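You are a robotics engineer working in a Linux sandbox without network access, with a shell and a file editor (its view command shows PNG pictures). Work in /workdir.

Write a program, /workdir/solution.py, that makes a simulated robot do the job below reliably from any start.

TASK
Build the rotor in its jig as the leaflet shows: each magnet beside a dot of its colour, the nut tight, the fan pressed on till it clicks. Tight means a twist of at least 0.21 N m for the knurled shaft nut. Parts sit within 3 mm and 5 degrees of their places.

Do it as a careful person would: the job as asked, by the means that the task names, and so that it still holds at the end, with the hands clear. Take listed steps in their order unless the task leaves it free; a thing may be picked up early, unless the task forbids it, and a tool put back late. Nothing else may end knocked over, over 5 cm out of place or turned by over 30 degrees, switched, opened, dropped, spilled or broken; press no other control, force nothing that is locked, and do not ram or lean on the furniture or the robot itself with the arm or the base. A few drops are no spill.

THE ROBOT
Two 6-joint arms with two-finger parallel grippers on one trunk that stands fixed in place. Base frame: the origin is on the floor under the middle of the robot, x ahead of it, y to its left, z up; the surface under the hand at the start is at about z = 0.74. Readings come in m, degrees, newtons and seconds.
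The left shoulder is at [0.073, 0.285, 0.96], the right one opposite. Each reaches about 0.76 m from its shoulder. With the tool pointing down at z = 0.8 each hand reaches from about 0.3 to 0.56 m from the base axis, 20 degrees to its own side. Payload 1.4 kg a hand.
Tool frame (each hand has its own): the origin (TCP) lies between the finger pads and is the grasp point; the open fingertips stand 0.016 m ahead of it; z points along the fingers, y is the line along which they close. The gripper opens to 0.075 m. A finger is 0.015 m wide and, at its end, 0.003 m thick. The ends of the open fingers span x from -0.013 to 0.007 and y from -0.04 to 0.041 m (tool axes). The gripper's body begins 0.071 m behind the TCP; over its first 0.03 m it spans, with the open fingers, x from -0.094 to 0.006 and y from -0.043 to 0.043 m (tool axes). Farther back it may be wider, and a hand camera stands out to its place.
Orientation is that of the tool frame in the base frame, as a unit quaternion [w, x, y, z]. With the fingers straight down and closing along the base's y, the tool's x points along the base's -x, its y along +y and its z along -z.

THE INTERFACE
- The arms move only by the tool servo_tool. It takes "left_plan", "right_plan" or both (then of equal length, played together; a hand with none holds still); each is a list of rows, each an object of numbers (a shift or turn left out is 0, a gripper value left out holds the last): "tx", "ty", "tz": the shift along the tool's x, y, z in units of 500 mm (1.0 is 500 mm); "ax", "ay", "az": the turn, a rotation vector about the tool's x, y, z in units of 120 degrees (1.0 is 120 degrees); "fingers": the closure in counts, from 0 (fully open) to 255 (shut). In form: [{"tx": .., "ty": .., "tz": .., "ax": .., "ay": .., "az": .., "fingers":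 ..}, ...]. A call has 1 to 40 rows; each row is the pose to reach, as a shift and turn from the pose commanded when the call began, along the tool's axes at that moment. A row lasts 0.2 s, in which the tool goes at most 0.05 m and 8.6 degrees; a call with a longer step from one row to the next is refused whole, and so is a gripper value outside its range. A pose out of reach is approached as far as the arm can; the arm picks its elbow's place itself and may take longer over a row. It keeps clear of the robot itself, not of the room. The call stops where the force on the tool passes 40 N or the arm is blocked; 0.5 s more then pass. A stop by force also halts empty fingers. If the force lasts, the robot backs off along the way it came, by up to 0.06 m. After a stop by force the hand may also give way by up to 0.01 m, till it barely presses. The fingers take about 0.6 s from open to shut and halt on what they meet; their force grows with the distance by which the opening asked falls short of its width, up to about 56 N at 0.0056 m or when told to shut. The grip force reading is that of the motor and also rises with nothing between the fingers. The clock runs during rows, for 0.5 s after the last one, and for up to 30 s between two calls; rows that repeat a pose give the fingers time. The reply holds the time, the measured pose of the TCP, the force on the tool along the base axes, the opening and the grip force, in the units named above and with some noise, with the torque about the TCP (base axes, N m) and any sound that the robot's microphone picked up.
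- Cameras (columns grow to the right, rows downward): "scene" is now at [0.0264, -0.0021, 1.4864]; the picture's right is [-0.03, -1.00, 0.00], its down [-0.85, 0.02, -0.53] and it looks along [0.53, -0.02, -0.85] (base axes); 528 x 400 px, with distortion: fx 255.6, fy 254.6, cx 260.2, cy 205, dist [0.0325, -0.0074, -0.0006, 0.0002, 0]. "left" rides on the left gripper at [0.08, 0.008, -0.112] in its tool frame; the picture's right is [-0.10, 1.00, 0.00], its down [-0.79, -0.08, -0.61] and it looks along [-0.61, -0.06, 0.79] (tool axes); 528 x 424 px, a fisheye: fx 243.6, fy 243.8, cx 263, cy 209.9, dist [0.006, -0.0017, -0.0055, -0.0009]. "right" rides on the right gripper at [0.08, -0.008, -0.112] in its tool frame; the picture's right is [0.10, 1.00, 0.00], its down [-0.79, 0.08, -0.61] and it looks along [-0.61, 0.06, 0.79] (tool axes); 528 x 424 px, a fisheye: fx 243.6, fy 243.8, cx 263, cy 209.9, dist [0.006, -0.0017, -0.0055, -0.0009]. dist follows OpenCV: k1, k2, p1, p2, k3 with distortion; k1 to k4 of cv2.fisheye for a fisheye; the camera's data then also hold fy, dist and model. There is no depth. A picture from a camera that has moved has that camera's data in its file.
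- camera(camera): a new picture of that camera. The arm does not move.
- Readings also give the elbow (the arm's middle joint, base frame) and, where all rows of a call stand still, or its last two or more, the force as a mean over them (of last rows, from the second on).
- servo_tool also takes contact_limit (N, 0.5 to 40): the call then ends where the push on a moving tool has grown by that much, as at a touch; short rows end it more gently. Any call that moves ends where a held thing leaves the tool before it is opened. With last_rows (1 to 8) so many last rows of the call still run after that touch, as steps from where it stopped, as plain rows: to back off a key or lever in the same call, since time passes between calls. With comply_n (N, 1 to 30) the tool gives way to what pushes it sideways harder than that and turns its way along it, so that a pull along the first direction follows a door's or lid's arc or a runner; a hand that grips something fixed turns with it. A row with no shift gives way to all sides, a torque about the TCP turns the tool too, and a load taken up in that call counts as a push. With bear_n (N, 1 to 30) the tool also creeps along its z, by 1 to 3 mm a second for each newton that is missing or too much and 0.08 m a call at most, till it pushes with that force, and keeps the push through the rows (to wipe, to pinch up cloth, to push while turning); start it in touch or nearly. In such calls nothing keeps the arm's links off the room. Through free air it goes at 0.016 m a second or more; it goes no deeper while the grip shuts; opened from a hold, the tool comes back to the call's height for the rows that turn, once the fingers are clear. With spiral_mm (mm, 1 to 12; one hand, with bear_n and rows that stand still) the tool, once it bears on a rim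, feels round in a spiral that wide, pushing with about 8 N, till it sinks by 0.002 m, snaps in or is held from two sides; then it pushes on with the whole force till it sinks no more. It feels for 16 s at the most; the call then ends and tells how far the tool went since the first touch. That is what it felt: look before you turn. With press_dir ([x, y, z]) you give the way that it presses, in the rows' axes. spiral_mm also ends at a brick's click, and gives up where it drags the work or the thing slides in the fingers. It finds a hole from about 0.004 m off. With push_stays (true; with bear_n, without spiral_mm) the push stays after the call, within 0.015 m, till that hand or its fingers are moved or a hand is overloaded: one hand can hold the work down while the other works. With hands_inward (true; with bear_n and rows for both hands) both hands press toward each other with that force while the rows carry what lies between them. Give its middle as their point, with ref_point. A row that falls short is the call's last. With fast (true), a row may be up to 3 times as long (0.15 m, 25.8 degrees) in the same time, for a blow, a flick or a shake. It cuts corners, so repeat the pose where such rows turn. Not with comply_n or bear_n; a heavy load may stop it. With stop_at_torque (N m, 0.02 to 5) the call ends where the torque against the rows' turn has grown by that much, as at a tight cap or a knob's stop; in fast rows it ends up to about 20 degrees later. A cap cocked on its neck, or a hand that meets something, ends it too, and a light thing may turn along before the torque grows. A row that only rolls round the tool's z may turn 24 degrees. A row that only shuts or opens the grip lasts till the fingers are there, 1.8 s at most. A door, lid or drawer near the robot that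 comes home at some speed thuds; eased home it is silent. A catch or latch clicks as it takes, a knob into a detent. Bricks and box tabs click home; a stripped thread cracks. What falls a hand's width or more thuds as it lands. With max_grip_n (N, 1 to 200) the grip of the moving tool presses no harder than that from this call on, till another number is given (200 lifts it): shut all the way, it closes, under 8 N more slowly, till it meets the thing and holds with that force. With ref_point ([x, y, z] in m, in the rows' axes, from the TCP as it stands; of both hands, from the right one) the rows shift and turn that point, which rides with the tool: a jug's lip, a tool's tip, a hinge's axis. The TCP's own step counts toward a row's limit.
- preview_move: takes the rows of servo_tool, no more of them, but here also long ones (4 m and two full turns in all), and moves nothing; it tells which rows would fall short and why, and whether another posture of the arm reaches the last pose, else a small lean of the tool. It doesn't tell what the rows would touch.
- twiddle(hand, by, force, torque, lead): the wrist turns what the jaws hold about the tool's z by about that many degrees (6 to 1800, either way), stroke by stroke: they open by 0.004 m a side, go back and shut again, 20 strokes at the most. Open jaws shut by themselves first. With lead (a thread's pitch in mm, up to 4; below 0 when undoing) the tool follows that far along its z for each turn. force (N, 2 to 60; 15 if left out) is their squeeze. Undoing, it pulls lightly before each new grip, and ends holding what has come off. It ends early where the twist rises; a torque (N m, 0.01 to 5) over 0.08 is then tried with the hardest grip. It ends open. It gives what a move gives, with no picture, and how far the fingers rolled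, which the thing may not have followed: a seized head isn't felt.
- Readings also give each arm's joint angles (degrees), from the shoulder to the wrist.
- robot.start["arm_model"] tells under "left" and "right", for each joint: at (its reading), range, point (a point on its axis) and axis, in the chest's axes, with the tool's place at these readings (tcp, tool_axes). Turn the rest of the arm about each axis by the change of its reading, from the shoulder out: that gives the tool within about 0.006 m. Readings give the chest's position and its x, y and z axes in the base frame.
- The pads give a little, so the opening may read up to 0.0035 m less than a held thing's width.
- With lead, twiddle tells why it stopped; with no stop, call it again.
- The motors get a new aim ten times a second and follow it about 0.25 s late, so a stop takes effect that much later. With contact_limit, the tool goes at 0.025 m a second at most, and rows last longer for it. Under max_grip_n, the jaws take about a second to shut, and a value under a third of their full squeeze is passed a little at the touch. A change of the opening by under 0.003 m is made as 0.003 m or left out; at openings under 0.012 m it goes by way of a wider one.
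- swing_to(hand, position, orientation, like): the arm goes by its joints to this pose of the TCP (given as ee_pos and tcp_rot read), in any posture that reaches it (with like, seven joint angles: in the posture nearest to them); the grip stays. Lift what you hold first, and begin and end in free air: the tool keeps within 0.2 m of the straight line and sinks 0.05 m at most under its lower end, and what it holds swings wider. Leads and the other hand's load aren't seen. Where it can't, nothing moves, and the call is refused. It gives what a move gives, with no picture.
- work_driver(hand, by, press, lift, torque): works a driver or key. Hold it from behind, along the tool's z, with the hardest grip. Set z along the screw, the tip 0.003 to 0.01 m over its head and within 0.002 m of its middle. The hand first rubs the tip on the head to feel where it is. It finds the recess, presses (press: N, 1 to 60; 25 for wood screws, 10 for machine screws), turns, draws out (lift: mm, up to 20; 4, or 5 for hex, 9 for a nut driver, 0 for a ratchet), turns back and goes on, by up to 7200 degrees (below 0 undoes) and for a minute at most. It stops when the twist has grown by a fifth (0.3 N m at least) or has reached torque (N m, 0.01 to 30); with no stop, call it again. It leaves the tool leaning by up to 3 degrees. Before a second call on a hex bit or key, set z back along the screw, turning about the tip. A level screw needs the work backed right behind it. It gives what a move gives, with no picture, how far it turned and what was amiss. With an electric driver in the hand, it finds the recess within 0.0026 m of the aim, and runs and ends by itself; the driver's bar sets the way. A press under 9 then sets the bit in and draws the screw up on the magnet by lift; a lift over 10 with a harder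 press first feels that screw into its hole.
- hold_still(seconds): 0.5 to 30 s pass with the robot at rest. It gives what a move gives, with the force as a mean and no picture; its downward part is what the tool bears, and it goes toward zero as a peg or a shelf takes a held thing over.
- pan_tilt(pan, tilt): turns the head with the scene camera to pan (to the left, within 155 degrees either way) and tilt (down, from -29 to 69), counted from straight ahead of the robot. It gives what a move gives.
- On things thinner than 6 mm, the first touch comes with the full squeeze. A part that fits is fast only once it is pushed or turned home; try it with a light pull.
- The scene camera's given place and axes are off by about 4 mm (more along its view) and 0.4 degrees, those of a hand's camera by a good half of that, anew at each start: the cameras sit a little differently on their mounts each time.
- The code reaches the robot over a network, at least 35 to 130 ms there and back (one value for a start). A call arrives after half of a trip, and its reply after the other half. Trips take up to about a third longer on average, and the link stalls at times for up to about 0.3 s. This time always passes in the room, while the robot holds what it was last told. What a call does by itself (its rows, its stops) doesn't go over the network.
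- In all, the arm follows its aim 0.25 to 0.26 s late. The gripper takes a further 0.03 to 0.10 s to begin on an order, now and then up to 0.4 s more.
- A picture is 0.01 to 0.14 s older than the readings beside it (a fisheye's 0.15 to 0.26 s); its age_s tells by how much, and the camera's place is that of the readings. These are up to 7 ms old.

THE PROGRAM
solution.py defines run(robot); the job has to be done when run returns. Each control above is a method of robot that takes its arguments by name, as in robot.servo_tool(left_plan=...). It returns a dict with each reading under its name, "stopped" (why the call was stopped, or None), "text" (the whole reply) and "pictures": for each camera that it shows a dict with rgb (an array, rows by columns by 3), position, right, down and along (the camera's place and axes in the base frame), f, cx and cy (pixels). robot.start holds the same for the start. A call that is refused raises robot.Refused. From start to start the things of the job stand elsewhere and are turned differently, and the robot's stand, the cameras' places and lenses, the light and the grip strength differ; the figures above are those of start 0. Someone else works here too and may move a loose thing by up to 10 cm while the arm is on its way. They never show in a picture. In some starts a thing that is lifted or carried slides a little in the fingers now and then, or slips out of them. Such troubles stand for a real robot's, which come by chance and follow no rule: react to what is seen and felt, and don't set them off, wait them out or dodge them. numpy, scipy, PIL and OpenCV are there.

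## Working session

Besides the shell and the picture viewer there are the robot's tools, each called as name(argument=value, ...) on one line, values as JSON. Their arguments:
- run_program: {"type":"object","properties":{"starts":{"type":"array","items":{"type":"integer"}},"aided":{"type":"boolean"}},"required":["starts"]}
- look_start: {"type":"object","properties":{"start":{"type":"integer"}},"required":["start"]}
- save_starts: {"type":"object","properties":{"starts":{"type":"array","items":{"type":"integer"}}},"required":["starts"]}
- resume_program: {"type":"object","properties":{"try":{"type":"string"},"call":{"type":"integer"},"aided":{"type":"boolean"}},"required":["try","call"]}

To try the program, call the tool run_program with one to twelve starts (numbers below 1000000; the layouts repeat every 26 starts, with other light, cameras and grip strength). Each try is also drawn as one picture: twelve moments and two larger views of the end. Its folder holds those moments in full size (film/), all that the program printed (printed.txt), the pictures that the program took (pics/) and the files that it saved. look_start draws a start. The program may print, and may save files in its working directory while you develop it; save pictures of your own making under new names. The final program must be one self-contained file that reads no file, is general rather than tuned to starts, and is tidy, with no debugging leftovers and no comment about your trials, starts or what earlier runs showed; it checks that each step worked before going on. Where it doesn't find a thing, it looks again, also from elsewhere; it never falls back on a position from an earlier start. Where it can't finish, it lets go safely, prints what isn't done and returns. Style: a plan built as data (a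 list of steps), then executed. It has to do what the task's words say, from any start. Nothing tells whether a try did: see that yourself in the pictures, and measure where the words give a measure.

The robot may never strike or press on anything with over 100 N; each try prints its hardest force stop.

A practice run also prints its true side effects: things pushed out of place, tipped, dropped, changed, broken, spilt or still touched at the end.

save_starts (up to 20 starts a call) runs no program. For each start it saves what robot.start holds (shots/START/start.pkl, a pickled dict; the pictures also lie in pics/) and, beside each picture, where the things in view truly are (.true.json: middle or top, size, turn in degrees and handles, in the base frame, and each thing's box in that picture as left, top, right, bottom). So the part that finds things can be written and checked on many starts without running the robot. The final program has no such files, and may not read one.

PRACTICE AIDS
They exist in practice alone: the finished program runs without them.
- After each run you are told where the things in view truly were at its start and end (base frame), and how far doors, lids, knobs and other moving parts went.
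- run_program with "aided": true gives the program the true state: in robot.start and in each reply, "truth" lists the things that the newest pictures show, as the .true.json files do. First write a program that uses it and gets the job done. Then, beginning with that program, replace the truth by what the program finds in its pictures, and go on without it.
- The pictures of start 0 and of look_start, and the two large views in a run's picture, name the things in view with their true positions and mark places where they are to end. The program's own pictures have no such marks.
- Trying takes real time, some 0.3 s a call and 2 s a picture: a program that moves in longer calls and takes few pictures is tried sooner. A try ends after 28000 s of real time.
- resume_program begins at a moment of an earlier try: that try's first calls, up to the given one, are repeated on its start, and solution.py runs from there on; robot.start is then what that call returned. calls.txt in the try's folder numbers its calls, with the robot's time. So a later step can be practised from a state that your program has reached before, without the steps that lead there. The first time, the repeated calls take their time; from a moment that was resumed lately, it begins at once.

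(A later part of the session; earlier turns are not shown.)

```bash
cd /workdir && cat src/g_bench.py && cat src/c_world.py
```

```text
# ---------------------------------------------------------------- looking at the bench

FOUND, PROPPED = spread(15, 15, 0.1, 0.1, 0.1, 6), spread(10, 10, 4, 6, 6, 6)
RESTING = spread(1.5, 1.5, 0.1, 0.1, 0.1, 2)
WOBBLE = spread(0, 0, 0.03, 0.25, 0.25, 0.3)
SLIP = spread(0.06, 0.01, 0.08, 0.04, 0.3, 0.3)
ABOVE, ASIDE = (15 * DEG, 40 * MM, 160 * MM), (25 * DEG, -55 * MM, 140 * MM)   # the tool's pitch, lead and height
LOOKOUTS = {hand: [pose([x, y * SIDE[hand], z], pointing(heading * DEG * SIDE[hand], pitch * DEG))
                   for x, y, z, heading, pitch in ((0.36, 0.16, 0.97, -15, 10), (0.48, 0.12, 0.93, -30, 25),
                                                   (0.5, 0.33, 0.95, 0, 15))] for hand in HANDS}


class Bench:
    """Keeps track of where everything is."""

    def __init__(self, robot):
        self.rig = Rig(robot)
        self.world, self.arms = self.rig.world, self.rig.arms
        self.part, self.magnets, self.dots, self.rotor, self.picture = {}, [], [], None, None
        self.tried = []

    def look(self, hand, slips=(1,), **options):
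        """Take a picture and learn from it; a held part may have shifted in the fingers since the last."""
        self.picture, arm = self.rig.picture(hand), self.arms[hand]
        if self.rotor:
            self.world.doubt(self.rotor, WOBBLE, self.world.pose(self.part["jig"]) @ pose(UP * 27 * MM))
        for slip in slips:
            if arm.held:
                rolls = arm.held.kind not in MAGNETS
                self.world.doubt(arm.held, slip * SLIP * [1, 1, 1, 1, 1, 1 if rolls else 0.1], level_axes(arm.tool))
            shares = self.world.observe(hand, self.picture, **options)
            if not arm.held or shares.get(arm.held, 0) > GOOD_SHARE:
                break
        return shares

    def sees(self, hand, thing, share=FAIR_SHARE):
        return self.look(hand).get(thing, 0) > share

    def parked(self, hand):
        return np.linalg.norm(gap(self.arms[hand].tool, PARKED[hand])[:3]) < 50 * MM

    def park(self, but=None):
        for hand in HANDS:
            if hand != but and not self.parked(hand):
                self.arms[hand].travel(PARKED[hand])

    def survey(self):
        """Find everything with the head's camera, then learn each arm's errors from its own camera."""
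        for thing in list(self.world.things):
            self.world.remove(thing)
        for arm in self.arms.values():
            arm.line(shifted(arm.tool, UP * max(0.97 - arm.tool[2, 3], 0)), 30 * MM)
        self.park()
        self.rig.call("pan_tilt", pan=0, tilt=55)
        picture = self.rig.picture("scene")
        view = self.world.view("scene", picture)
        self.world.add("leaflet", view.leaflet(), RESTING)
        for kinds in (("holder", "jig", "stand"), ("fan", "core", "shaft", "ring", "nut")):
            view.blank(self.world.standing())
            for kind, fit in view.find({kind: LOOKS[kind][:1] for kind in kinds}).items():
                self.part[kind] = self.world.add(kind, fit.pose if fit.likeness else upright(*BENCH[1], TABLE), FOUND)
                self.part[kind].shapes = LOOKS[kind][0].shapes
        self.world.observe("scene", picture)
        for hand, arm in self.arms.items():
            self.park(but=hand)
            for lookout in LOOKOUTS[hand][:2]:
                arm.travel(lookout)
                self.look(hand, fingers=True)
        shaft, ring = self.part["shaft"], self.part["ring"]
        if not any(self.inspect(thing, share=GOOD_SHARE) for thing in (shaft, ring)):   # from afar they look alike
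            for thing, T in ((shaft, ring.base), (ring, shaft.base)):
                self.world.put(thing, view.match(thing.shapes, T, (15, 15)).pose, FOUND)

    def inspect(self, thing, stance=ABOVE, slant=0.0, share=FAIR_SHARE):
        """Look at a thing from near by; gives the view, if it is there."""
        pitch, lead, height = stance
        centre, options = carry(self.world.pose(thing), thing.shapes[0].middle * self.toppled(thing)), []
        for hand in HANDS:
            out = centre - SHOULDER[hand]
            heading = np.arctan2(out[1], out[0]) + slant
            wish = pose([*centre[:2] + polar(lead, heading), TABLE + height], pointing(heading, pitch))
            goal = lifted(hand, wish, centre[2] + 120 * MM if lead > 0 else 0)
            cost = np.linalg.norm(gap(wish, goal)[:2]) + 0.1 * np.linalg.norm(out) + 0.025 * self.parked(hand)
            options.append((cost, hand, goal))
        _, hand, goal = min(options, key=lambda option: option[0])
        self.park(but=hand)
        if self.arms[hand].width < OPEN - 8 * MM:
            self.arms[hand].grip(OPEN)
        self.arms[hand].travel(goal)
        return self.world.view(hand, self.picture) if self.sees(hand, thing, share) else None

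    def overviews(self):
        """Views of the bench from one place after another."""
        self.park()
        yield self.world.view("scene", self.rig.picture("scene"))
        for hand, arm in self.arms.items():
            for lookout in LOOKOUTS[hand]:
                self.park(but=hand)
                arm.travel(lookout)
                self.look(hand)
                yield self.world.view(hand, self.picture)

    def toppled(self, thing):
        return tilt_of(self.world.pose(thing)) > 25 * DEG

    def spot(self, thing, view):
        """Seek a thing in a view, however it may lie; tells whether it was found."""
        if thing.kind in MAGNETS:
            view.blank(self.world.scene(thing, *(self.part[kind] for kind in ("holder", "stand", "jig"))))
            view.keep(thing.kind)
        else:
            view.blank(self.world.scene(thing))
        looks = [look._replace(yaws=np.add(look.yaws, yaw_of(self.world.pose(thing) @ inverse(look.lie))))
                 for look in LOOKS[thing.kind]]
        fit = view.find({thing.kind: looks})[thing.kind]
        if fit.likeness > 0.4:
            thing.shapes = fit.shapes
            self.prop(thing, fit.pose, view.eye)
        return fit.likeness > 0.4

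    def prop(self, thing, T, eye):
        """Note where a thing seems to lie on the bench; seen against another, it lies on that, nearer to the eye."""
        scene, middle = self.world.standing(thing), carry(T, thing.shapes[0].middle)
        foot, way = np.r_[middle[:2], TABLE + 0.3 * MM], (eye - middle) / (eye - middle)[2]
        shift = way * next((up for up in MM * np.arange(18) if clearance(foot[None] + way * up, scene) > 0), 0)
        alone = clearance(carry(T, cloud(thing.shapes, 3 * MM)), scene) > 3 * MM
        self.world.put(thing, shifted(T, shift), FOUND if alone else PROPPED, about=pose(middle + shift))

    def examine(self, thing):
        """See from near by and from several sides how a thing lies; gives the last view, if it is there."""
        if self.spot(thing, self.inspect(thing, share=-1)):
            if thing.kind in OVERTURNED and not self.toppled(thing):
                self.read_face(thing)
            thing.upset = self.toppled(thing)
            views = filter(None, (self.inspect(thing, slant=slant * DEG, share=0.42) for slant in (-40, 40, 0)))
            return next(views, None) and next(views, None)

    def read_face(self, thing):
        """A part that looks plain round its bore lies upside down."""
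        view, look = self.inspect(thing, ASIDE, share=-1), LOOKS[thing.kind][-1]
        face = view.match(thing.shapes, self.world.pose(thing), (15, 15)).pose[:3, 3] + UP * thing.shapes[0].high
        points = face + MM * np.array([[*polar(radius, angle), 0] for radius in (10, 12.5, 15) for angle in FULL_TURN])
        if np.linalg.norm(view.sample(points).std(0)) < 0.15:
            thing.shapes = look.shapes
            self.world.put(thing, upright(*view.level(face - view.eye, TABLE + look.lie[2, 3]), TABLE) @ look.lie, 2 * RESTING)

    def seek(self, thing):
        """Seek a thing all over the bench; gives a near view of it."""
        for overview in self.overviews():
            view = self.spot(thing, overview) and self.examine(thing)
            if view:
                return view
        raise Trouble(f"the {thing.kind} can't be found")

    def locate(self, thing):
        """Look at a thing from near by, and seek it if it has gone; gives the view."""
        if thing.kind in MAGNETS or thing.upset:
            view = self.examine(thing)
        else:
            thing.shapes = LOOKS[thing.kind][0].shapes
            self.world.doubt(thing, RESTING)
            view = self.inspect(thing, share=0.85 if thing.kind == "holder" else GOOD_SHARE)
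        view = view or self.seek(thing)
        if thing.kind in KEYED and not self.toppled(thing):
            self.read_mark(thing, view)
        return view

    def read_mark(self, thing, view):
        """Find how a shaft or core is turned, from its white mark, and the colours of the core's dots."""
        shapes = core_shapes(["purple"] * 6) if thing.kind == "core" else SHAPES["shaft"]
        yaws = DEG * np.arange(-180, 180, 4)
        for slant in (50 * DEG, -50 * DEG, None):
            at = self.world.pose(thing)[:3, 3]
            misfit = view.choose([[(shapes, upright(*at, yaw))] for yaw in yaws], view.window(shapes, pose(at), 0))
            best = yaws[misfit.argmin()]
            rival = misfit[np.abs(wrap(yaws - best)) > 14 * DEG].min()
            if rival - misfit.min() > 0.1 * (np.median(misfit) - misfit.min()) + 1 or not slant:
                break
            view = self.inspect(thing, slant=slant) or view
        T = upright(*at, best)
        if thing.kind == "core":
            dots = carry(T, np.array([[*polar(DOT_RADIUS, angle), 32] for angle in SLOTS]) * MM)
            self.dots = ["red" if red - blue > 0.5 else "blue" for red, blue in view.tints(dots)]
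            shapes = core_shapes(self.dots)
        thing.shapes = shapes
        self.world.put(thing, T, spread(0.7, 0.7, 0.2, 0.3, 0.3, 3))

    def read_magnets(self):
        """See which pockets of the holder still have a magnet, and of which colour."""
        holder = self.part["holder"]
        while self.magnets:
            self.world.remove(self.magnets.pop())
        view = self.locate(holder)
        seen, holder.shapes = self.world.pose(holder), SHAPES["holder"]
        self.world.put(holder, upright(*seen[:2, 3], TABLE, yaw_of(seen)), spread(0.7, 0.7, 0.1, 0.1, 0.1, 0.7))
        for x, y in POCKETS:
            T = self.world.pose(holder) @ upright(x * MM, y * MM, POCKET_FLOOR, np.pi / 2)
            red, blue = np.median(view.tints(carry(T, np.outer([16, 18, 20], UP) * MM)), axis=0)
            if red > 0.75 or blue > 0.12:
                self.magnets.append(self.world.add("red" if red > 0.75 else "blue", T, spread(0.7, 0.7, 0.1, 0.7, 0.7, 2)))


# ---------------------------------------------------------------- what is known about the room

def spread(x, y, z, tip_x, tip_y, yaw):
    """Standard deviations of a pose, given in mm and degrees."""
    return np.r_[np.array([x, y, z]) * MM, np.array([tip_x, tip_y, yaw]) * DEG]


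PLAY = DEG * np.array([0.14, 0.14, 0.17, 0.22, 0.22, 0.22])
BLOOM = 0.3   # pixels by which a body may look larger or smaller in a picture
CREEP = spread(0.05, 0.05, 0, 0, 0, 0.1)
FAIR_SHARE, GOOD_SHARE = 0.33, 0.47


class Thing:
    """A rigid thing, whose pose is counted from the base or from the hand that holds it."""

    def __init__(self, kind, states):
        self.kind, self.shapes, self.states = kind, SHAPES[kind], states
        self.base, self.hand, self.upset = np.eye(4), None, False


class World:
    """A Kalman filter over the errors of the joints and cameras and over the poses of all things."""

    def __init__(self):
        self.mean, self.cover, self.things, self.spare = np.zeros(0), np.zeros((0, 0)), [], []
        self.offset = {hand: self.allot([2 * DEG] * 6) for hand in HANDS}
        self.sag = {hand: self.allot([0, 3 * DEG, 3 * DEG, 3 * DEG, 0, 0] + np.full(6, 1e-4)) for hand in HANDS}
        self.play = {hand: self.allot(PLAY) for hand in HANDS}
        self.mount = {hand: self.allot(spread(2, 1.5, 2.5, 0.2, 0.2, 0.2)) for hand in HANDS}
        self.head = self.allot(spread(3, 3, 4, 0.4, 0.4, 0.4))
        self.joints, self.width = {}, {}

    def allot(self, sigma):
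        first = len(self.mean)
        self.mean = np.r_[self.mean, np.zeros(6)]
        self.cover = np.pad(self.cover, (0, 6))
        self.cover[first:, first:] = np.diag(np.square(sigma))
        return slice(first, first + 6)

    def add(self, kind, T, sigma):
        thing = Thing(kind, self.spare.pop() if self.spare else self.allot(sigma))
        self.things.append(thing)
        self.put(thing, T, sigma)
        return thing

    def remove(self, thing):
        """Give up a thing; the next one to be added gets its states."""
        self.things.remove(thing)
        self.spare.append(thing.states)

    def put(self, thing, T, sigma, hand=None, about=None):
        """Forget where a thing was: it is now at T, and rides with hand if one is named."""
        thing.hand, thing.base = hand, inverse(self.tool(hand)) @ T if hand else T
        self.mean[thing.states], self.cover[thing.states], self.cover[:, thing.states] = 0, 0, 0
        self.doubt(thing, sigma, about)

    def doubt(self, thing, sigma, about=None):
        """Allow for an unknown move of a thing, along and about the axes of the pose about."""
        if about is not None and thing.hand:
            about = inverse(self.tool(thing.hand)) @ about
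        about = pose(thing.base[:3, 3]) if about is None else about
        root = np.kron(np.eye(2), about[:3, :3])
        root[:3, 3:] = np.cross(about[:3, :3].T, thing.base[:3, 3] - about[:3, 3]).T
        self.cover[thing.states, thing.states] += root * np.square(sigma) @ root.T

    def loosen(self, states, sigma):
        self.cover[states, states] += np.diag(np.square(sigma))

    def note(self, hand, reading):
        """Take in a new reading of the tool's pose; the play of a joint is forgotten as it turns."""
        q = joints_for(hand, reading)[0]
        travel = np.abs(q - self.joints.get(hand, q))
        kept = np.exp(-(travel + 0.3 * travel.mean()) / (8 * DEG))
        play = self.play[hand]
        self.mean[play] *= kept
        self.cover[play] *= kept[:, None]
        self.cover[:, play] *= kept
        self.loosen(play, PLAY * np.sqrt(1 - kept ** 2))
        self.joints[hand] = q

    def slope(self, hand, q):
        """How the true joint angles exceed the read ones, per unit of each state."""
        T, axes, points = forward(hand, q)
        weight = np.cross(carry(T, np.array([-0.044, 0, -0.11])) - points, -UP)
        out = np.zeros((6, len(self.mean)))
        out[:, self.offset[hand]] = out[:, self.play[hand]] = np.eye(6)
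        out[:, self.sag[hand]] = np.diag((weight * axes).sum(1))
        return out

    def reading_for(self, hand, T):
        """The pose that the arm reads when its tool truly is at T."""
        q = joints_for(hand, T)[0]
        return forward(hand, q - self.slope(hand, q) @ self.mean)[0]

    def place(self, hand, base, states, x):
        """The pose of something at the states x, and its steps per unit of each state."""
        T, J, axes = base if states is None else nudged(base, x[states]), np.zeros((6, len(x))), np.eye(3)
        if hand:
            slope = self.slope(hand, self.joints[hand])
            tool, joint_axes, points = forward(hand, self.joints[hand] + slope @ x)
            T, axes = tool @ T, tool[:3, :3]
            J = np.c_[np.cross(joint_axes, T[:3, 3] - points), joint_axes].T @ slope
        if states is not None:
            J[:, states] = np.kron(np.eye(2), axes)
        return T, J

    def tool(self, hand):
        return self.place(hand, np.eye(4), None, self.mean)[0]

    def pose(self, thing):
        return self.place(thing.hand, thing.base, thing.states, self.mean)[0]

    def camera(self, name, picture, x):
        if name == "scene":
            return self.place(None, picture.told, self.head, x)
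        return self.place(name, MOUNT[name], self.mount[name], x)

    def bodies(self, x):
        """Shapes, pose and steps of all things, and then of each hand's two fingers and palm."""
        out = [(thing.shapes, *self.place(thing.hand, thing.base, thing.states, x)) for thing in self.things]
        for hand in HANDS:
            for shapes, side in ((FINGERS[1], 1), (FINGERS[-1], -1), (PALM, 0)):
                out.append((shapes, *self.place(hand, pose([0, side * self.width[hand] / 2, 0]), None, x)))
        return out

    def scene(self, *but):
        left_out = [self.things.index(thing) for thing in but]
        return [body[:2] for k, body in enumerate(self.bodies(self.mean)) if k not in left_out]

    def standing(self, *but):
        return [(thing.shapes, thing.base) for thing in self.things if not thing.hand and thing not in but]

    def view(self, name, picture):
        return View(picture, self.camera(name, picture, self.mean)[0])

    def outline(self, name, picture, chosen, x):
        """The outline of the chosen bodies, and the pixels by which it moves per unit of each state."""
        bodies, (camera, steps) = self.bodies(x), self.camera(name, picture, x)
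        outline = Outline([body[:2] for body in bodies], picture, camera, chosen)
        J = -outline.lever(camera[:3, 3]) @ steps
        for k in chosen:
            mine = outline.body == k
            J[mine] += outline.lever(bodies[k][1][:3, 3])[mine] @ bodies[k][2]
        return outline, J

    def search(self, name, picture, chosen, x, cover):
        """Draw likely states at random, ever nearer the best so far, till the outline lies on edges."""
        outline, J = self.outline(name, picture, chosen, x)
        if len(J) < 12:
            return x
        values, vectors = np.linalg.eigh(cover)
        root = vectors * np.sqrt(np.maximum(values, 0))
        values, ways = np.linalg.eigh((J @ root).T @ (J @ root) / len(J))
        root, pixels = root @ ways[:, :-7:-1], np.sqrt(np.maximum(values[:-7:-1], 1e-12))
        width, random = 1.3 * pixels, np.random.default_rng(0)
        bodies, (camera, steps) = self.bodies(x), self.camera(name, picture, x)
        centre, own = bodies[chosen[0]][1][:3, 3], bodies[chosen[0]][2] * (len(chosen) == 1)
        relative = own - np.r_[steps[:3] + np.cross(steps[3:].T, centre - camera[:3, 3]).T, steps[3:]]
        best = np.zeros((1, 6))
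        while width[0] > 1.2:
            draws = np.repeat(best, 3000 // len(best) if width[0] > 6 else 600 // len(best), 0)
            draws[1:] += random.normal(size=draws[1:].shape) * width / pixels
            step = draws @ (relative @ root).T
            pivot = camera[:3, 3] if len(chosen) > 1 else centre
            moves = np.tile(np.eye(4), (len(step), 1, 1))
            moves[:, :3, :3] = turn(step[:, 3:])
            moves[:, :3, 3] = step[:, :3] + np.cross(step[:, 3:], pivot - centre) + pivot - moves[:, :3, :3] @ pivot
            score = outline.scores(moves, np.clip(width[0] / 5, 0.8, 3)) - 0.002 * (draws ** 2).sum(1)
            best, width = draws[np.argsort(-score)[:6]], np.minimum(width, width[0] / 3.5)
        return x + root @ best[0]

    def refine(self, name, picture, chosen, x, reaches):
        """Fit the states, and each body's bloom, to the edges near the outline.

        Gives the states, their covariance and the share of each body's outline that was met."""
        size, blooms = len(x), len(chosen)
        prior = block_diag(np.linalg.inv(self.cover), np.eye(blooms) / BLOOM ** 2)
        for reach in reaches:
            outline, J = self.outline(name, picture, chosen, x)
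            if not len(J):
                return self.mean, self.cover, {}
            offset, quality = outline.measure(reach)
            J = np.c_[J, outline.outward[:, None] * (outline.body[:, None] == chosen)]
            count = np.bincount(outline.body)[outline.body]
            trust, step = (quality > 0.15) / (0.3 + count / 150), np.zeros(size + blooms)
            for scale in (1.0, 0.5, 0.25, 0.25):
                weight = trust / (1 + ((offset - J @ step) / (scale * reach)) ** 2)
                info = prior + J.T @ (J * weight[:, None])
                step = np.linalg.solve(info, J.T @ (weight * offset) + prior[:, :size] @ (self.mean - x))
            x = x + step[:size]
        met = (quality > 0.15) & (np.abs(offset - J @ step) < 0.9)
        shares = {k: met[outline.body == k].mean() for k in chosen if (outline.body == k).sum() >= 10}
        return x, np.linalg.inv(info)[:size, :size], shares

    def observe(self, name, picture, fingers=False):
        """Learn from a picture. Gives, for each thing in view, the share of its outline that was met."""
        if name != "scene":
            self.note(name, picture.told @ inverse(MOUNT[name]))
        for thing in self.things:
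            self.loosen(thing.states, CREEP)
        eye = self.camera(name, picture, self.mean)[0][:3, 3]
        near = [k for k, thing in enumerate(self.things) if thing.kind != "leaflet"
                and np.linalg.norm(self.pose(thing)[:3, 3] - eye) < (1.5 if name == "scene" else 0.5)]
        steady = sorted((k for k in near if not self.things[k].hand), key=lambda k: self.things[k].kind != "jig")
        x = self.search(name, picture, steady, self.mean, self.cover) if len(steady) > 1 else self.mean
        for k in near:
            own = np.zeros_like(self.cover)
            states = self.things[k].states
            own[states, states] = self.cover[states, states]
            if np.trace(own[states, states][:3, :3]) > (0.8 * MM) ** 2 or self.things[k].hand:
                x = self.search(name, picture, [k], x, own)
        if fingers:
            first = len(self.things) + 3 * HANDS.index(name)
            near += [first, first + 1]
        x, cover, shares = self.refine(name, picture, near, x, (8, 5, 3, 2) if fingers else (4, 3, 2))
        good = [k for k in shares if shares[k] > FAIR_SHARE]
        if len(good) < len(shares):
            x, cover, _ = self.refine(name, picture, good, x, (2,))
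        self.mean, self.cover = x, (cover + cover.T) / 2
        for thing in self.things:
            thing.base, self.mean[thing.states] = nudged(thing.base, x[thing.states]), 0
        return {self.things[k]: share for k, share in shares.items() if k < len(self.things)}
```

```bash
cd /workdir && cat src/f_plan.py && cat devtail.py && cat tr.sh
```

```text
# ---------------------------------------------------------------- choosing grips and ways

PAD, TIP = np.array([0, 0, 9 * MM]), np.array([5.9 * MM, 0, 15.6 * MM])
Grip = namedtuple("Grip", "tips width room force headings frame point roll", defaults=[PAD, 0.0])
ANY_HEADING, ALONG, ACROSS = DEG * np.arange(-180, 180, 5), (0, np.pi), (np.pi / 2, -np.pi / 2)


def grip_on(lie, x, tips, width, room, force, headings):
    """A grip on a part that lies so: where along it, the fingertips' height, its width, extra opening, squeeze in N."""
    return Grip(tips * MM, width * MM, room * MM, force, headings, inverse(lie) @ pose([x * MM, 0, 0]))


GRIPS = {
    "shaft": [grip_on(STANDING, 0, 80, 12, 24, 45, ANY_HEADING),
              grip_on(ON_TIP, -24, 4, 12, 20, 200, ALONG), grip_on(ON_STUB, -21, 40, 12, 20, 200, ALONG)],
    "core": [grip_on(STANDING, 0, 12, 56, 19, 50, ANY_HEADING), grip_on(OVERTURNED["core"], 0, 8, 56, 19, 200, ALONG),
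             grip_on(ON_RIM["core"], -5, 19, 56, 19, 200, ALONG), grip_on(ON_RIM["core"], 0, 20, 32, 20, 200, ACROSS)],
    "ring": [grip_on(STANDING, 0, 5.5, 28, 18, 40, ANY_HEADING), grip_on(OVERTURNED["ring"], 0, 3, 54, 18, 40, ALONG)],
    "nut": [grip_on(STANDING, 0, 4, 28, 16, 40, ANY_HEADING),
            grip_on(ON_RIM["nut"], -4.5, 5, 28, 16, 40, ALONG), grip_on(ON_RIM["nut"], 0, 10, 12, 16, 40, ACROSS)],
    "fan": [grip_on(STANDING, 0, 3, 54, 18, 35, ANY_HEADING), grip_on(OVERTURNED["fan"], 0, 2, 54, 18, 35, ALONG),
            grip_on(ON_RIM["fan"], -3, 18, 54, 18, 35, ALONG), grip_on(ON_RIM["fan"], 0, 30, 15, 16, 35, ACROSS)],
    **dict.fromkeys(MAGNETS, [
        grip_on(STANDING, 0, 20, 16, 12, 50, ALONG), grip_on(STANDING, 0, 20, 5, 14, 50, ACROSS),
        *(grip_on(FLAT, x, 0.8, 16, 12, 50, ALONG) for x in (-9.5, 9.5)), grip_on(FLAT, 0, 0.8, 32, 12, 50, ACROSS),
        *(grip_on(ON_EDGE, x, 3, 5, 14, 50, ALONG) for x in (-8, 8)), grip_on(ON_EDGE, 0, 5, 32, 12, 50, ACROSS)]),
}
End = namedtuple("End", "poses rise opening")   # where a part may lie, how far it goes straight up, share of the opening
Hold = namedtuple("Hold", "cost hand grip tool picks")   # the tool's pose in the part's axes, the pose picked at each end
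NO_HOLD = Hold(np.inf, None, None, None, None)
RUN_UP = 55 * MM
PITCHES = DEG * np.r_[10:55:2.5, 55:71:5]
PARKED = {hand: pose([0.22, 0.5 * SIDE[hand], 0.98], pointing(45 * DEG * SIDE[hand], 10 * DEG)) for hand in HANDS}


def cloud(shapes, step):
    return np.vstack([shape.edges(np.ones(3), step)[:, :3] for shape in shapes])


FINGER_CLOUD = {side: np.vstack([cloud(FINGERS[side][:3], 4 * MM), cloud(FINGERS[side][3:], 11 * MM)])
                for side in FINGERS}
BODY_CLOUD = cloud(PALM + CAMERA_ARM, 12 * MM)


def finger_cloud(width):
    return np.vstack([points + [0, side * width / 2, 0] for side, points in FINGER_CLOUD.items()])


def distances(points, scene, far=25 * MM):
    """How near a cloud of points comes to each body of a scene."""
    out = np.full(len(scene), far)
    low, high = points.min(0), points.max(0)
    for k, (shapes, T) in enumerate(scene):
        for shape in shapes:
            middle = carry(T, shape.middle)
            if np.linalg.norm(middle - np.clip(middle, low, high)) < shape.bound + far:
                out[k] = min(out[k], shape.distance((points - T[:3, 3]) @ T[:3, :3]).min())
    return out


def clearance(points, scene, far=25 * MM):
    return distances(points, scene, far).min(initial=far)


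def gripping(grip, heading, pitch):
    """The tool's pose in the axes of a part that it grips."""
    R = pointing(heading, pitch, grip.roll)
    return grip.frame @ pose(np.r_[-(R @ grip.point)[:2], grip.tips - (R @ TIP)[2]], R)


def strain(hand, T):
    """The cost of working at the arm's limits."""
    ease = ease_of_reach(hand, T)
    return np.where(ease > 4, 60 / np.clip(ease, 4, 60) - 1, np.inf)


def crowding(T, width, scene):
    """The cost of the hand's nearness to things, at a pose and on its last stretch there; the fingertips may graze."""
    fingers = carry(T, finger_cloud(width)) + UP * 2 * MM
    body = np.vstack([carry(backed(T, far), BODY_CLOUD) for far in np.linspace(0, RUN_UP, 4)])
    room = np.r_[distances(fingers, scene), distances(body, scene, 40 * MM) / 2 - 2 * MM, body[:, 2].min() - TABLE]
    return np.inf if room.min() < 0.5 * MM or fingers[:, 2].min() < TABLE else 12 * np.exp(-room / (3 * MM)).sum()


def best_hold(ends, grips, scene, hands=HANDS, failed=()):
    """The easiest hold on a part that serves at each of ends, and is unlike the tool poses that have failed."""
    options = []
    for grip in [grip for grip in grips if tilt_of(ends[0].poses[0] @ grip.frame) < 25 * DEG]:
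        tools = np.array([gripping(grip, heading, pitch) for heading in grip.headings for pitch in PITCHES])
        for hand in hands:
            strains = []
            for end in ends:
                T = np.array(end.poses)[:, None] @ tools
                lean = ((pitch_of(T) / DEG - 27) / 15) ** 2 / len(ends)
                shunned = sum(8 * np.exp(-np.square((T - other) * [3, 3, 3, 10]).sum((-1, -2))) for other in failed)
                strains.append(np.maximum(strain(hand, T), strain(hand, shifted(T, UP * end.rise))) + lean + shunned)
            least = sum(each.min(0) for each in strains)
            options += [(least[i], hand, grip, tools[i], [each[:, i] - each[:, i].min() for each in strains])
                        for i in np.flatnonzero(least < np.inf)]
    best = NO_HOLD
    for cost, hand, grip, tool, extras in sorted(options, key=lambda option: option[0]):
        picks = []
        for end, extra in zip(ends, extras):
            more, pick = np.inf, 0
            for k in np.argsort(extra)[:8]:
                if extra[k] < min(more, best.cost - cost):
                    crowd = crowding(end.poses[k] @ tool, grip.width + end.opening * grip.room, scene)
                    more, pick = min((more, pick), (extra[k] + crowd, k))
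            cost, picks = cost + more, picks + [pick]
            if cost >= best.cost:
                break
        else:
            best = Hold(cost, hand, grip, tool, picks)
    return best


def best_swing(T, grip):
    """The hand, pitch, and first and last heading of the longest easy clockwise stroke round an upright part."""
    options = []
    for hand in HANDS:
        out = T[:3, 3] - SHOULDER[hand]
        headings = np.arctan2(out[1], out[0]) + DEG * np.linspace(52, -52, 17)
        for pitch in DEG * np.arange(25, 46, 5):
            ease = ease_of_reach(hand, pose(T[:3, 3]) @ [gripping(grip, heading, pitch) for heading in headings])
            worth = np.minimum(ease[ease > 10], 20).sum() - abs(pitch / DEG - 30)
            options.append((worth, hand, pitch, headings[ease > 10]))
    _, hand, pitch, headings = max(options, key=lambda option: option[0])
    return hand, pitch, headings[0], headings[-1]


def along(start, goal, step, angle):
    """Poses from start, left out, to goal, along a straight line."""
    whole = gap(start, goal)
    count = int(max(np.linalg.norm(whole[:3]) / step, np.linalg.norm(whole[3:]) / angle)) + 1
    return [nudged(start, whole * (i + 1) / count) for i in range(count)]


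def between(hand, start, goal, step, angle):
    """Poses from start, left out, to goal, along a straight line of the joints."""
    q0, q1 = joints_for(hand, start)[0], joints_for(hand, goal)[0]
    poses = np.array([forward(hand, q0 + (q1 - q0) * share)[0] for share in np.linspace(0, 1, 7)])
    legs = np.array([gap(a, b) for a, b in zip(poses, poses[1:])])
    count = 6 * max(np.linalg.norm(legs[:, :3], axis=1).max() / step, np.linalg.norm(legs[:, 3:], axis=1).max() / angle)
    return [forward(hand, q0 + (q1 - q0) * share)[0] for share in np.linspace(0, 1, int(count) + 2)[1:]]


def inward(hand, T):
    """The level direction from a pose toward a shoulder."""
    return unit((SHOULDER[hand] - T[:3, 3]) * [1, 1, 0])


def lifted(hand, T, height):
    """T raised to a height, and drawn toward the shoulder as far as the arm needs for it."""
    choices = [shifted(T, UP * max(height - T[2, 3], 0) + inward(hand, T) * far) for far in np.arange(0, 0.4, 0.01)]
    return max(choices, key=lambda choice: min(ease_of_reach(hand, choice), 12))


def backed(tool, far):
    return shifted(tool, far * unit(UP * 0.4 - tool[:3, 2]))


def level_axes(tool):
    """A level pose at the finger pads, with y along the line on which they close."""
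    return upright(*carry(tool, PAD), np.arctan2(-tool[0, 1], tool[1, 1]))


def route(hand, start, goal, points, scene):
    """The corners of a low way for the hand's cloud of points that keeps clear of a scene."""
    def room(T):
        cloud_there = carry(T, points)
        return min(clearance(cloud_there, scene), cloud_there[:, 2].min() - TABLE)

    def tightness(corners):
        worst = 0.0
        for a, b in zip([start] + corners, corners):
            for T in between(hand, a, b, 12 * MM, 5 * DEG):
                needed = min(own + 0.25 * np.linalg.norm(T[:3, 3] - end[:3, 3]) for end, own in ends)
                worst = max(worst, min(needed, 22 * MM) - room(T))
        return worst

    ends = [(T, min(room(T), 8 * MM) - 2 * MM) for T in (start, goal)]
    ways = [[goal]] + [[lifted(hand, T, height) for T in (start, goal) if T[2, 3] < height] + [goal]
                       for height in np.arange(0.82, 1.05, 0.03)]
    tried = []
    for corners in ways:
        tried.append((tightness(corners), corners))
        if tried[-1][0] <= 0:
            break
    return min(tried, key=lambda way: way[0])[1]


# ======== development harness (not part of the final program)
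import pickle, traceback, os, sys, types, io
np.set_printoptions(linewidth=200, precision=2, suppress=True)
def mmdeg(v): return np.asarray(v) * [1e3, 1e3, 1e3, 1 / DEG, 1 / DEG, 1 / DEG]
LOG = []; OUT = []; RESUME = None; STOP = 99
_print = print
def say(*a):
    s = ' '.join(str(x) for x in a); OUT.append(s)
def print(*a):
    say('!!', *a); _print('#%d' % now(), *a)
class Spy:
    def __init__(self, robot): self._r = robot; self.start = robot.start; self.Refused = robot.Refused; self.n = 0
    def __getattr__(self, name):
        def f(**k):
            r = getattr(self._r, name)(**k); self.n += 1
            e = {a: b for a, b in r.items() if a != 'pictures'}
            if r.get('pictures'):
                e['pictures'] = {c: {**p, 'rgb': cv2.imencode('.png', p['rgb'], [cv2.IMWRITE_PNG_COMPRESSION, 1])[1]} for c, p in r['pictures'].items()}
            LOG.append(('call', self.n, name, k, e))
            if name != 'camera':
                extra = [l for l in r['text'].split('\n') if not l.startswith(('time:', 'left_', 'right_', 'chest', 'head pan', 'left joints allow', 'right joints allow', 'truth'))]
                h = 'left' if 'left_plan' in k else 'right'
                if r['stopped'] or extra or 'max_grip_n' in k or np.linalg.norm(r[h + '_force']) > 15:
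                    say(' #%d' % self.n, name, h[0], k.get('max_grip_n', ''), 'F', r[h + '_force'], 'M', r[h + '_torque'], 'w %.1f' % (r[h + '_width'] * 1e3), 'g', r[h + '_gripper_force'], [x[:200] for x in extra])
            return r
        return f
def dump():
    pickle.dump(LOG, open('log.pkl', 'wb')); open('trace.txt', 'w').write('\n'.join(OUT) + '\n')
JOB = [None]
def now(): return JOB[0].rig.robot.n if JOB[0] else 0
def desc(T):
    return '(%.1f %.1f %.1f) tilt %.1f,%.1f yaw %.1f' % (*(T[:3, 3] - [0, 0, TABLE]) * 1e3, T[0, 2] / DEG, T[1, 2] / DEG, yaw_of(T) / DEG)
def wrapm(cls, name, post, pre=None):
    f = getattr(cls, name)
    def g(self, *a, **k):
        n = now()
        if pre: pre(self, *a, **k)
        r = f(self, *a, **k)
        if post: post(self, r, n, *a, **k)
        return r
    setattr(cls, name, g)
_obs = World.observe
def observe(self, name, picture, **k):
    before = pickle.dumps(self); t = time.process_time()
    r = _obs(self, name, picture, **k)
    LOG.append(('obs', now(), name, k, before, pickle.dumps(self)))
    old = pickle.loads(before)
    if name != 'scene': old.note(name, picture.told @ inverse(MOUNT[name]))
    say(' #%d look %s' % (now(), name[0]), mmdeg(gap(old.tool(name), self.tool(name)))[:3].round(1) if name != 'scene' else '',
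          ' '.join(f'{k.kind[:2]}{int(v*100)}' for k, v in r.items()),
          *['held %s %s' % (t.kind, mmdeg(gap(old.pose(o), old.tool(t.hand) @ t.base)).round(1)) for t, o in zip(self.things, old.things) if t.hand])
    return r
World.observe = observe
NAMES = {'shaft': 'collared', 'core': 'core', 'ring': 'ring', 'nut': 'nut', 'fan': 'fan', 'red': 'red m', 'blue': 'blue m', 'holder': 'magnet holder', 'stand': 'shaft holder'}
def truth(thing):
    job = JOB[0]; p = job.world.pose(thing)[:3, 3]
    T = [t for t in job.rig.state.get('truth') or [] if NAMES.get(thing.kind, '?') in t['name']]
    if not T: return ''
    t = min(T, key=lambda t: np.linalg.norm(np.array(t['centre']) - p))
    return 'TRUE (%d %d %d) tilt %d yaw %d' % (t['centre'][0] * 1e3, t['centre'][1] * 1e3, round((t['foot_top_z'][0] - TABLE) * 1e3), t['tilt'], t['yaw'] + 90)
def hdesc(h, T=None): return '%s cost %.1f w%d pitch %.0f' % (h.hand, h.cost, h.grip.width * 1e3, np.arccos(-h.tool[2, 2]) / DEG) if h.hand else 'none'
wrapm(Arm, "settle", lambda s, r, n, goal, point, within, *a, **k: say(' #%d settle %d' % (now(), now() - n), ((carry(goal, point) - carry(s.tool, point)) * 1e3).round(1), 'bias', mmdeg(s.bias)[:3].round(1)))
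wrapm(Arm, 'send', lambda s, r, n, aims, width=None, **k: LOG.append(('aim', now(), s.hand, aims[-1], s.rig.reading(s.hand), s.held and s.held.kind, len(aims))))
wrapm(Arm, 'bear', lambda s, r, n, rot, pushes, *a: say(' #%d bear' % now(), pushes[-1], 'F', s.rig.state[s.hand + '_force'], 'tip', ((carry(s.tool, TIP) - UP * TABLE) * 1e3).round(1)))
wrapm(Bench, 'locate', lambda s, r, n, t: say('located', t.kind, desc(s.world.pose(t)), truth(t), s.dots if t.kind == 'core' else ''))
wrapm(Bench, 'spot', lambda s, r, n, t, v: say('spot', t.kind, r, desc(s.world.pose(t)), truth(t)))
wrapm(Bench, 'examine', lambda s, r, n, t: say('examined', t.kind, bool(r), desc(s.world.pose(t)), truth(t)))
wrapm(Bench, 'read_face', lambda s, r, n, t: say('face', t.kind, 'tilt %.0f' % (tilt_of(s.world.pose(t)) / DEG), truth(t)))
wrapm(Bench, 'read_magnets', lambda s, r, n: say('magnets', [m.kind for m in s.magnets]))
wrapm(Handler, 'best_way', lambda s, r, n, t, p: say('way', t.kind, '%.1f' % r[0], hdesc(r[1]), 'direct' if r[2] is p else 'via ' + desc(s.at(r[2], 0))))
wrapm(Handler, 'attach', lambda s, r, n, arm, t: say('attached', t.kind, desc(s.world.pose(t)), truth(t)))
wrapm(Handler, 'feel', lambda s, r, n, arm, p, h, d: say('   feel %.1f' % (h * 1e3), d, '->', (r * 1e3).round(1), 'F', s.rig.state[arm.hand + '_force'], truth(arm.held)))
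wrapm(Job, 'rests_at', lambda s, r, n, kind, h, w: say('rests', kind, r, (s.offset(s.part[kind], s.place_of(kind)) * 1e3).round(1), truth(s.part[kind])))
wrapm(Job, 'stands_out', lambda s, r, n, slot: say('stands out', slot, r))
def _tw(s, r, n, goals, **k):
    job = JOB[0]
    if job and job.tightening and s.width < 30 * MM: say('   leg M %.2f w %.1f' % (s.rig.state[s.hand + '_torque'][2], s.width * 1e3), truth(job.part['nut'])[5:], yaw_true('collared'))
def yaw_true(name): return [t['yaw'] + 90 for t in JOB[0].rig.state.get('truth') or [] if name in t['name']]
wrapm(Arm, 'follow', lambda s, r, n, goals, *a, **k: _tw(s, r, n, goals))
Job.tightening = False; Thing.upset = False
def _old(self,n):
    if n in ('top','side') and 'colour' in self.__dict__: return self.colour[self.planes[:,2].argmax() if n=='top' else self.planes[:,2].argmin()]
    raise AttributeError(n)
Block.__getattr__=_old
def mark(job, tag=''):
    robot = job.rig.robot; job.rig.robot = None; pic = job.picture; job.picture = None; pics = job.rig.state.pop('pictures', None)
    LOG.append(('mark', robot.n, tag, pickle.dumps(job))); job.rig.robot = robot; job.picture = pic
wrapm(Bench, 'look', lambda s, r, n, *a, **k: mark(s, now()))
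CLASSES = ('Job', 'Rig', 'World', 'Arm', 'Thing', 'Drum', 'Block', 'Hold', 'Grip', 'End', 'Place', 'Look', 'Fit')
_m = types.ModuleType('sol'); _m.__dict__.update(globals()); sys.modules['sol'] = _m
for _c in CLASSES: globals()[_c].__module__ = 'sol'
def begin(robot, run=None, tag=None):
    sys.modules['sol'] = _m
    robot = Spy(robot); LOG.append(('start', {k: v for k, v in robot.start.items() if k != 'pictures'}))
    if run:
        e = [e for e in pickle.load(open(f'/workdir/runs/{run}/log.pkl', 'rb')) if e[0] == 'mark' and e[2] == tag][-1]
        job = pickle.loads(e[3]); job.rig.robot = robot; robot.n = e[1]; job.rig.take(robot.start)
    else: job = Job(robot)
    JOB[0] = job
    return job
def steps(job, first=0, last=99):
    for number, step in list(enumerate(PLAN))[first:last]:
        mark(job, 'step%d' % number); say('==== step', number, step.text, 'call', now(), 't', job.rig.state['time'], 'real', time.strftime('%H:%M:%S'))
        job.tightening = number == 11
        if not job.attempt(step):
            job.attempt(PLAN[-1]); print('NOT DONE', step.text); return
    print('done, twist %.2f' % job.twist, 't', job.rig.state['time'])
def run(robot):
    try:
        job = begin(robot, *(RESUME[:2] if RESUME else ()))
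        steps(job, RESUME[2] if RESUME else 0, STOP)
    except Exception: print(traceback.format_exc())
    dump()
#!/bin/bash
# tr.sh run a b : trace lines between calls a and b
f=$(ls -d runs/$1 runs/$1* 2>/dev/null | head -1)/trace.txt
awk -v a=$2 -v b=$3 '{ if (match($0,/^ #[0-9]+/)) n=substr($0,3,RLENGTH-2)+0; if (n>=a && n<=b) print }' $f | sed -E 's/ M \[[^]]*\]//; s/servo_tool/st/; s/ bias \[[^]]*\]//; s/ \[\]$//; s/  +/ /g' | cut -c1-${4:-190}
```

```bash
cd /workdir && ./tr.sh 043_start22 60 260 170 | head -220
```

```text
 #60 st l 45 F [2.6, 0.7, 4.9] w 10.6 g 41.9
attached shaft (611.6 148.4 6.3) tilt -0.5,-0.0 yaw -73.8 TRUE (603 141 8) tilt 0 yaw -75
 #65 look l [ 0.6 1.9 -1.3] ji72 st65 sh43 nu90 held shaft [-0.1 -0.5 1.4 -0. -0.4 0.9]
 #65 look l [ 0.1 -0.1 0. ] ji75 st68 sh59 nu100 held shaft [-1.3 -0.5 0.9 -0. -0.1 -0.5]
 #67 look l [0.3 0.2 0. ] ji69 st73 sh55 nu90 held shaft [-0. 0. 0.1 0.1 -0.2 -0.1]
 #69 settle 2 [ 0.2 0.5 -0.7]
 #71 look l [ 0.6 -0.2 0.7] ji72 st77 sh48 held shaft [-1.9 -0.3 -0. -0.2 1.2 -0.8]
 feel 33.5 (0, 0, 0) -> [ 1.9 0.5 37.1] F [-1.9, 1.4, 3.7] TRUE (535 0 36) tilt 3 yaw 1
 #73 look l [1.8 2.9 0.8] ji68 st88 sh30 held shaft [ 0. 0. -0. 0. 0. 0.]
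 feel 28.5 (0, 0, 0) -> [15.8 4.2 36.9] F [2.4, -1.1, 5.7] TRUE (541 2 32) tilt 9 yaw 1
 #76 look l [-0.7 -0.5 -1.8] ji75 st83 sh29 held shaft [-0. -0. -0. -0. 0. 0.]
 #76 look l [ 0.3 0.1 -0.3] ji79 st89 sh54 held shaft [-16.5 -3.9 2.4 -2.7 10.7 -1.2]
 #78 look l [-0.7 0.3 -1.4] ji74 st55 sh18 held shaft [ 0. 0. -0. 0. -0. 0.]
 #80 settle 2 [-0.4 0.6 0.1]
 #81 look l [0.1 0.1 0. ] ji75 st62 sh14 held shaft [ 0. 0. -0. 0. -0. -0.]
 #83 settle 2 [-0. -0.5 1.1]
 #85 look l [ 0.8 -0.4 1.7] ji75 st64 sh16 held shaft [ 0. 0. -0. 0. 0. -0.]
 feel 33.5 (0, 0, 0) -> [ 2.4 -1.3 38.1] F [-0.7, -0.1, 0.0] TRUE (529 -3 32) tilt 12 yaw 1
 #87 look l [0.7 0.4 1.1] ji73 st77 sh7 held shaft [ 0. 0. -0. 0. 0. -0.]
 feel 28.5 (0, 0, 0) -> [ 7.5 0.2 37.6] F [-2.0, 0.3, 4.2] TRUE (531 -2 31) tilt 14 yaw 2
 #90 look l [-0.7 0.5 -2.3] ji68 st82 sh5 held shaft [-0. -0. -0. -0. 0. 0.]
 #90 look l [ 0.1 0. -0.1] ji77 st82 sh31 held shaft [ 0. 0. -0. -0. 0. -0.]
 #90 look l [ 0. 0. -0.] ji80 st82 sh33 held shaft [-23.3 -7.7 3.3 -5.3 16.3 0.7]
 #92 look l [0.3 0.8 1.1] ji59 st33 sh5 held shaft [ 0.2 0.1 0. 0. -0. 0. ]
 #100 settle 8 [-0.4 -0.1 0.1]
 #101 look l [0.5 0.7 0.4] ji55 st37 sh5 held shaft [ 0.1 0. -0. 0. -0. 0. ]
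 #102 settle 1 [ 0.1 0.1 -0.5]
 #104 look l [1.2 0.5 0.9] ji58 st45 sh5 held shaft [ 0. 0. -0. 0. -0. -0.]
 feel 33.5 (-1.3, 0, 0) -> [ 1.7 0.5 38.8] F [0.0, 0.1, 2.4] TRUE (527 -2 33) tilt 11 yaw 0
 #106 look l [1. 1. 0.9] ji58 st46 sh6 held shaft [ 0. 0. -0. 0. 0. -0.]
 feel 28.5 (-1.3, 0, 0) -> [ 5.9 1.1 38.7] F [-1.3, 1.5, 3.6] TRUE (529 -1 32) tilt 12 yaw 1
 #109 look l [-0.5 0.7 -2.7] ji67 st55 sh9 held shaft [ 0. 0. -0. 0. 0. -0.]
 #109 look l [ 0.2 0. -0.1] ji66 st54 sh31 held shaft [ 0. 0. -0. 0. 0. -0.]
 #109 look l [ 0.1 0. -0. ] ji71 st54 sh36 held shaft [-23.1 -7.1 3.5 -3.3 11.1 4.5]
 #111 look l [1.1 0.7 2.6] ji51 st59 sh11 held shaft [ 0.2 0.1 0. 0. -0. 0. ]
 #111 settle 0 [ 0.2 -0.3 -0.2]
 #113 look l [ 1.1 -0.1 1.7] ji57 st56 sh11 held shaft [ 0. 0. -0. 0. 0. -0.]
 feel 33.5 (1.3, 0, 0) -> [ 4.6 -0.2 38.5] F [-2.5, 2.3, 1.1] TRUE (531 -1 31) tilt 15 yaw -5
 #116 look l [-0.3 0.5 -1.8] ji59 st65 sh13 held shaft [ 0. 0. -0. 0. 0. 0.]
 #116 look l [ 0. -0.1 -0. ] ji57 st65 sh51 held shaft [-16.7 -3.3 1.3 -2.2 11. -1.8]
 #118 look l [ 1.3 -1.2 6.6] sh34 held shaft [-0.2 -0.1 -0. -0.2 0.1 0.3]
!! set the shaft into the jig: something is in the hand's way
 #125 st l F [-1.8, 0.6, -0.2] w 10.8 g 42.4 ['left hand out of reach, approached as far as the arm can: row 1 (row 1: joint 4 at its end (1 is at the shoulder); short by
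 #126 look l [ 0. -0. 0.] sh39 held shaft [-4.8 -1. 0.6 -0.7 3.2 -0.9]
 #126 look l [-0. -0. -0.] sh42 held shaft [-0.1 0. 0. 0. 0.4 0.3]
 #126 look l [-0. 0. -0.] sh40 held shaft [0.1 0.1 0.1 0.1 0.1 0.7]
 #127 st l F [-0.4, 0.4, -1.8] w 10.8 g 42.1 ['left hand out of reach, approached as far as the arm can: row 2 (row 2: joint 4 at its end (1 is at the shoulder); short by
 #128 look l [-0. 0. 0.] sh41 held shaft [ 0.1 -0. 0.1 -0. 0. 0.1]
 #130 st l F [-2.2, 1.4, -0.4] w 10.8 g 41.7 ['left hand out of reach, approached as far as the arm can: row 2 (row 2: joint 4 at its end (1 is at the shoulder); short by
 #136 settle 8 [ 8.1 0.3 -15.6]
 #137 look l [ 0. -0. -0.] sh38 held shaft [ 0. 0. -0. -0. -0. -0.1]
 #145 settle 8 [ 8.3 0.3 -16.4]
 #147 look l [-0. 0. 0.] sh41 held shaft [-0.1 -0.1 0. -0.1 0.1 0.1]
 feel 24.0 (0, 0, 0) -> [-9.1 0.2 41. ] F [-1.3, 0.6, 0.1] TRUE (601 141 40) tilt 6 yaw -3
 #150 look l [-0. 0. 0.] sh37 held shaft [ 0.1 -0.1 -0. -0. -0. 0.2]
 #150 look l [-0. 0. 0.] sh39 held shaft [ 0. -0. 0. -0. -0. 0.]
 #150 look l [-0. 0. 0.] sh41 held shaft [-0.1 -0.1 -0.1 -0. -0.1 -0.1]
 #152 look l [-0. 0. 0.] sh35 held shaft [-0. 0.1 0. 0. 0. 0.1]
 #160 settle 8 [ 8. 0.8 -15.2]
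 #161 look l [-0. 0. -0.] sh41 held shaft [ 0.1 0. 0. 0. -0. 0.2]
 #169 settle 8 [ 9.2 -0.9 -16.7]
 #170 look l [-0. 0. 0.] sh39 held shaft [ 0. -0. -0. -0. -0. 0.1]
 #178 settle 8 [ 8.5 0.4 -17. ]
 #180 look l [-0. 0. 0.] sh46 held shaft [-0.1 -0.1 0. -0. 0.1 0.2]
 feel 24.0 (0, 0, 0) -> [-9. -0.9 41.2] F [-0.9, 0.3, -1.0] TRUE (601 140 40) tilt 6 yaw -3
 #183 look l [-0. 0. 0.] sh44 held shaft [ 0.1 0. -0. 0. -0.1 0.1]
 #183 look l [-0. 0. 0.] sh45 held shaft [-0.1 -0. -0. 0. -0.1 0.1]
 #183 look l [-0. 0. 0.] sh43 held shaft [-0.1 0.1 -0. 0. -0.1 0. ]
 #185 look l [-0. 0. 0.] sh39 held shaft [ 0.1 -0. 0.1 -0. 0.1 0.2]
 #193 settle 8 [ 8. 0.7 -15.4]
 #194 look l [-0. 0. 0.] sh43 held shaft [-0. -0.1 0. -0. 0. -0. ]
 #202 settle 8 [ 8.7 0.1 -15.8]
 #204 look l [ 0. -0. -0.] sh46 held shaft [-0. -0. 0. -0. 0.1 0.1]
 feel 24.0 (-1.3, 0, 0) -> [-10.4 -0.5 41.5] F [-2.9, 1.8, 0.1] TRUE (600 140 41) tilt 6 yaw -4
 #207 look l [ 0. -0. -0.] sh46 held shaft [ 0.1 0. -0.1 -0. -0.1 -0.3]
 #207 look l [-0. 0. -0.] sh44 held shaft [-0.1 0. -0.1 -0. 0. -0.1]
 #207 look l [-0. 0. 0.] sh44 held shaft [-0. -0. -0. -0.1 0. 0. ]
 #209 look l [-0. 0. -0.] sh41 held shaft [0.1 0. 0.1 0. 0. 0.3]
 #217 settle 8 [ 8.3 -1.1 -14.9]
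 #219 look l [ 0. -0. -0.] sh41 held shaft [-0. -0. 0. -0. 0.1 0. ]
 feel 24.0 (1.3, 0, 0) -> [-7.8 -0.4 41.2] F [-1.4, 0.9, -0.3] TRUE (603 142 41) tilt 6 yaw -4
 #222 look l [ 0. -0. 0.] sh49 held shaft [ 0.1 -0. -0. -0. -0.1 -0.3]
 #224 look l [ 0. -0. 0.] sh41 held shaft [ 0. 0. 0. 0. -0. 0.1]
 #232 settle 8 [ 8.5 0.1 -16.2]
 #234 look l [-0. 0. 0.] sh41 held shaft [-0. -0. -0. 0. 0. 0.]
 feel 24.0 (0, 1.2, 4) -> [-9.5 1.6 39.6] F [-2.3, 0.6, -0.3] TRUE (601 143 39) tilt 6 yaw 0
 #237 look l [-0. 0. 0.] sh37 held shaft [ 0. 0. 0. 0. -0. 0.1]
 #237 look l [-0. 0. 0.] sh37 held shaft [ 0. 0. 0. 0. -0. 0.1]
 #237 look l [-0. 0. 0.] sh37 held shaft [0. 0. 0. 0. 0. 0.3]
 #239 look l [ 0. -0. -0.] sh60 held shaft [ 0. -0. 0. 0. 0.1 0.1]
 #247 settle 8 [ 9. 0.8 -16. ]
 #249 look l [ 0. -0. -0.] sh63 held shaft [-0.1 0. -0. -0.1 0. -0.6]
 feel 24.0 (0, -1.2, -4) -> [-9.4 -2.7 41.7] F [-1.7, 0.5, -0.4] TRUE (601 138 41) tilt 7 yaw -8
 #252 look l [-0. 0. 0.] sh60 held shaft [ 0.1 0. -0. 0.1 -0. 0.4]
 #254 look l [-0. 0. 0.] sh43 held shaft [0. 0. 0. 0. 0. 0.2]
```

```bash
cd /workdir && cat sv.py | head -60; cat t51.py; python3 sv.py 043_start22 71,73,76,78 110 2 after shaft
```

```text
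# sv.py run n,n,.. [half] [scale] [raw|before|both] [focus kind]
from dev import *
run=findrun(sys.argv[1]);ns=[int(a) for a in sys.argv[2].split(',')]
half=int(sys.argv[3]) if len(sys.argv)>3 else 100;scale=int(sys.argv[4]) if len(sys.argv)>4 else 3
mode=sys.argv[5] if len(sys.argv)>5 else 'after';focus=sys.argv[6] if len(sys.argv)>6 else None
ims=[]
for n,name,k,pic,b,a in looks(run):
    if n not in ns: continue
    w=unp(b if mode=='before' else a)
    if name!='scene': w.note(name,pic.told@inverse(MOUNT[name]))
    v=w.view(name,pic)
    p=carry(w.pose([t for t in w.things if t.kind==focus][0]),np.array([0,0,.02])) if focus else carry(w.tool(name),np.array([0.01,0,.03])) if name!='scene' else w.things[2].base[:3,3]
    u=v.pixel(p)
    for m in (['raw','after'] if mode=='both' else [mode]):
        im=overlay(w.scene(),pic,v.camera,scale,bodies=[] if m=='raw' else None)
        im=cv2.getRectSubPix(im,(2*half*scale,2*half*scale),(int(u[0]*scale),int(u[1]*scale)))
        im=np.ascontiguousarray(im if name=='scene' else im[::-1,::-1]);cv2.putText(im,str(n),(5,20),0,.7,(0,255,255),2);ims.append(im)
mont(ims,'v/a.png',cols=min(len(ims),max(1,1500//(2*half*scale))))
import pickle,sys
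run,name,a,b=sys.argv[1],sys.argv[2],int(sys.argv[3]),int(sys.argv[4])
for e in pickle.load(open(f'/workdir/runs/{run}/log.pkl','rb')):
    if e[0]=='call' and e[2]=='servo_tool' and a<=e[1]<=b:
        h='left' if 'left_plan' in e[3] else 'right'
        t=[t for t in e[4].get('truth') or [] if name in t['name']]
        if t: print(e[1],t[0]['tilt'],t[0]['centre'],e[4][h+'_width'],e[4][h+'_force'])
```

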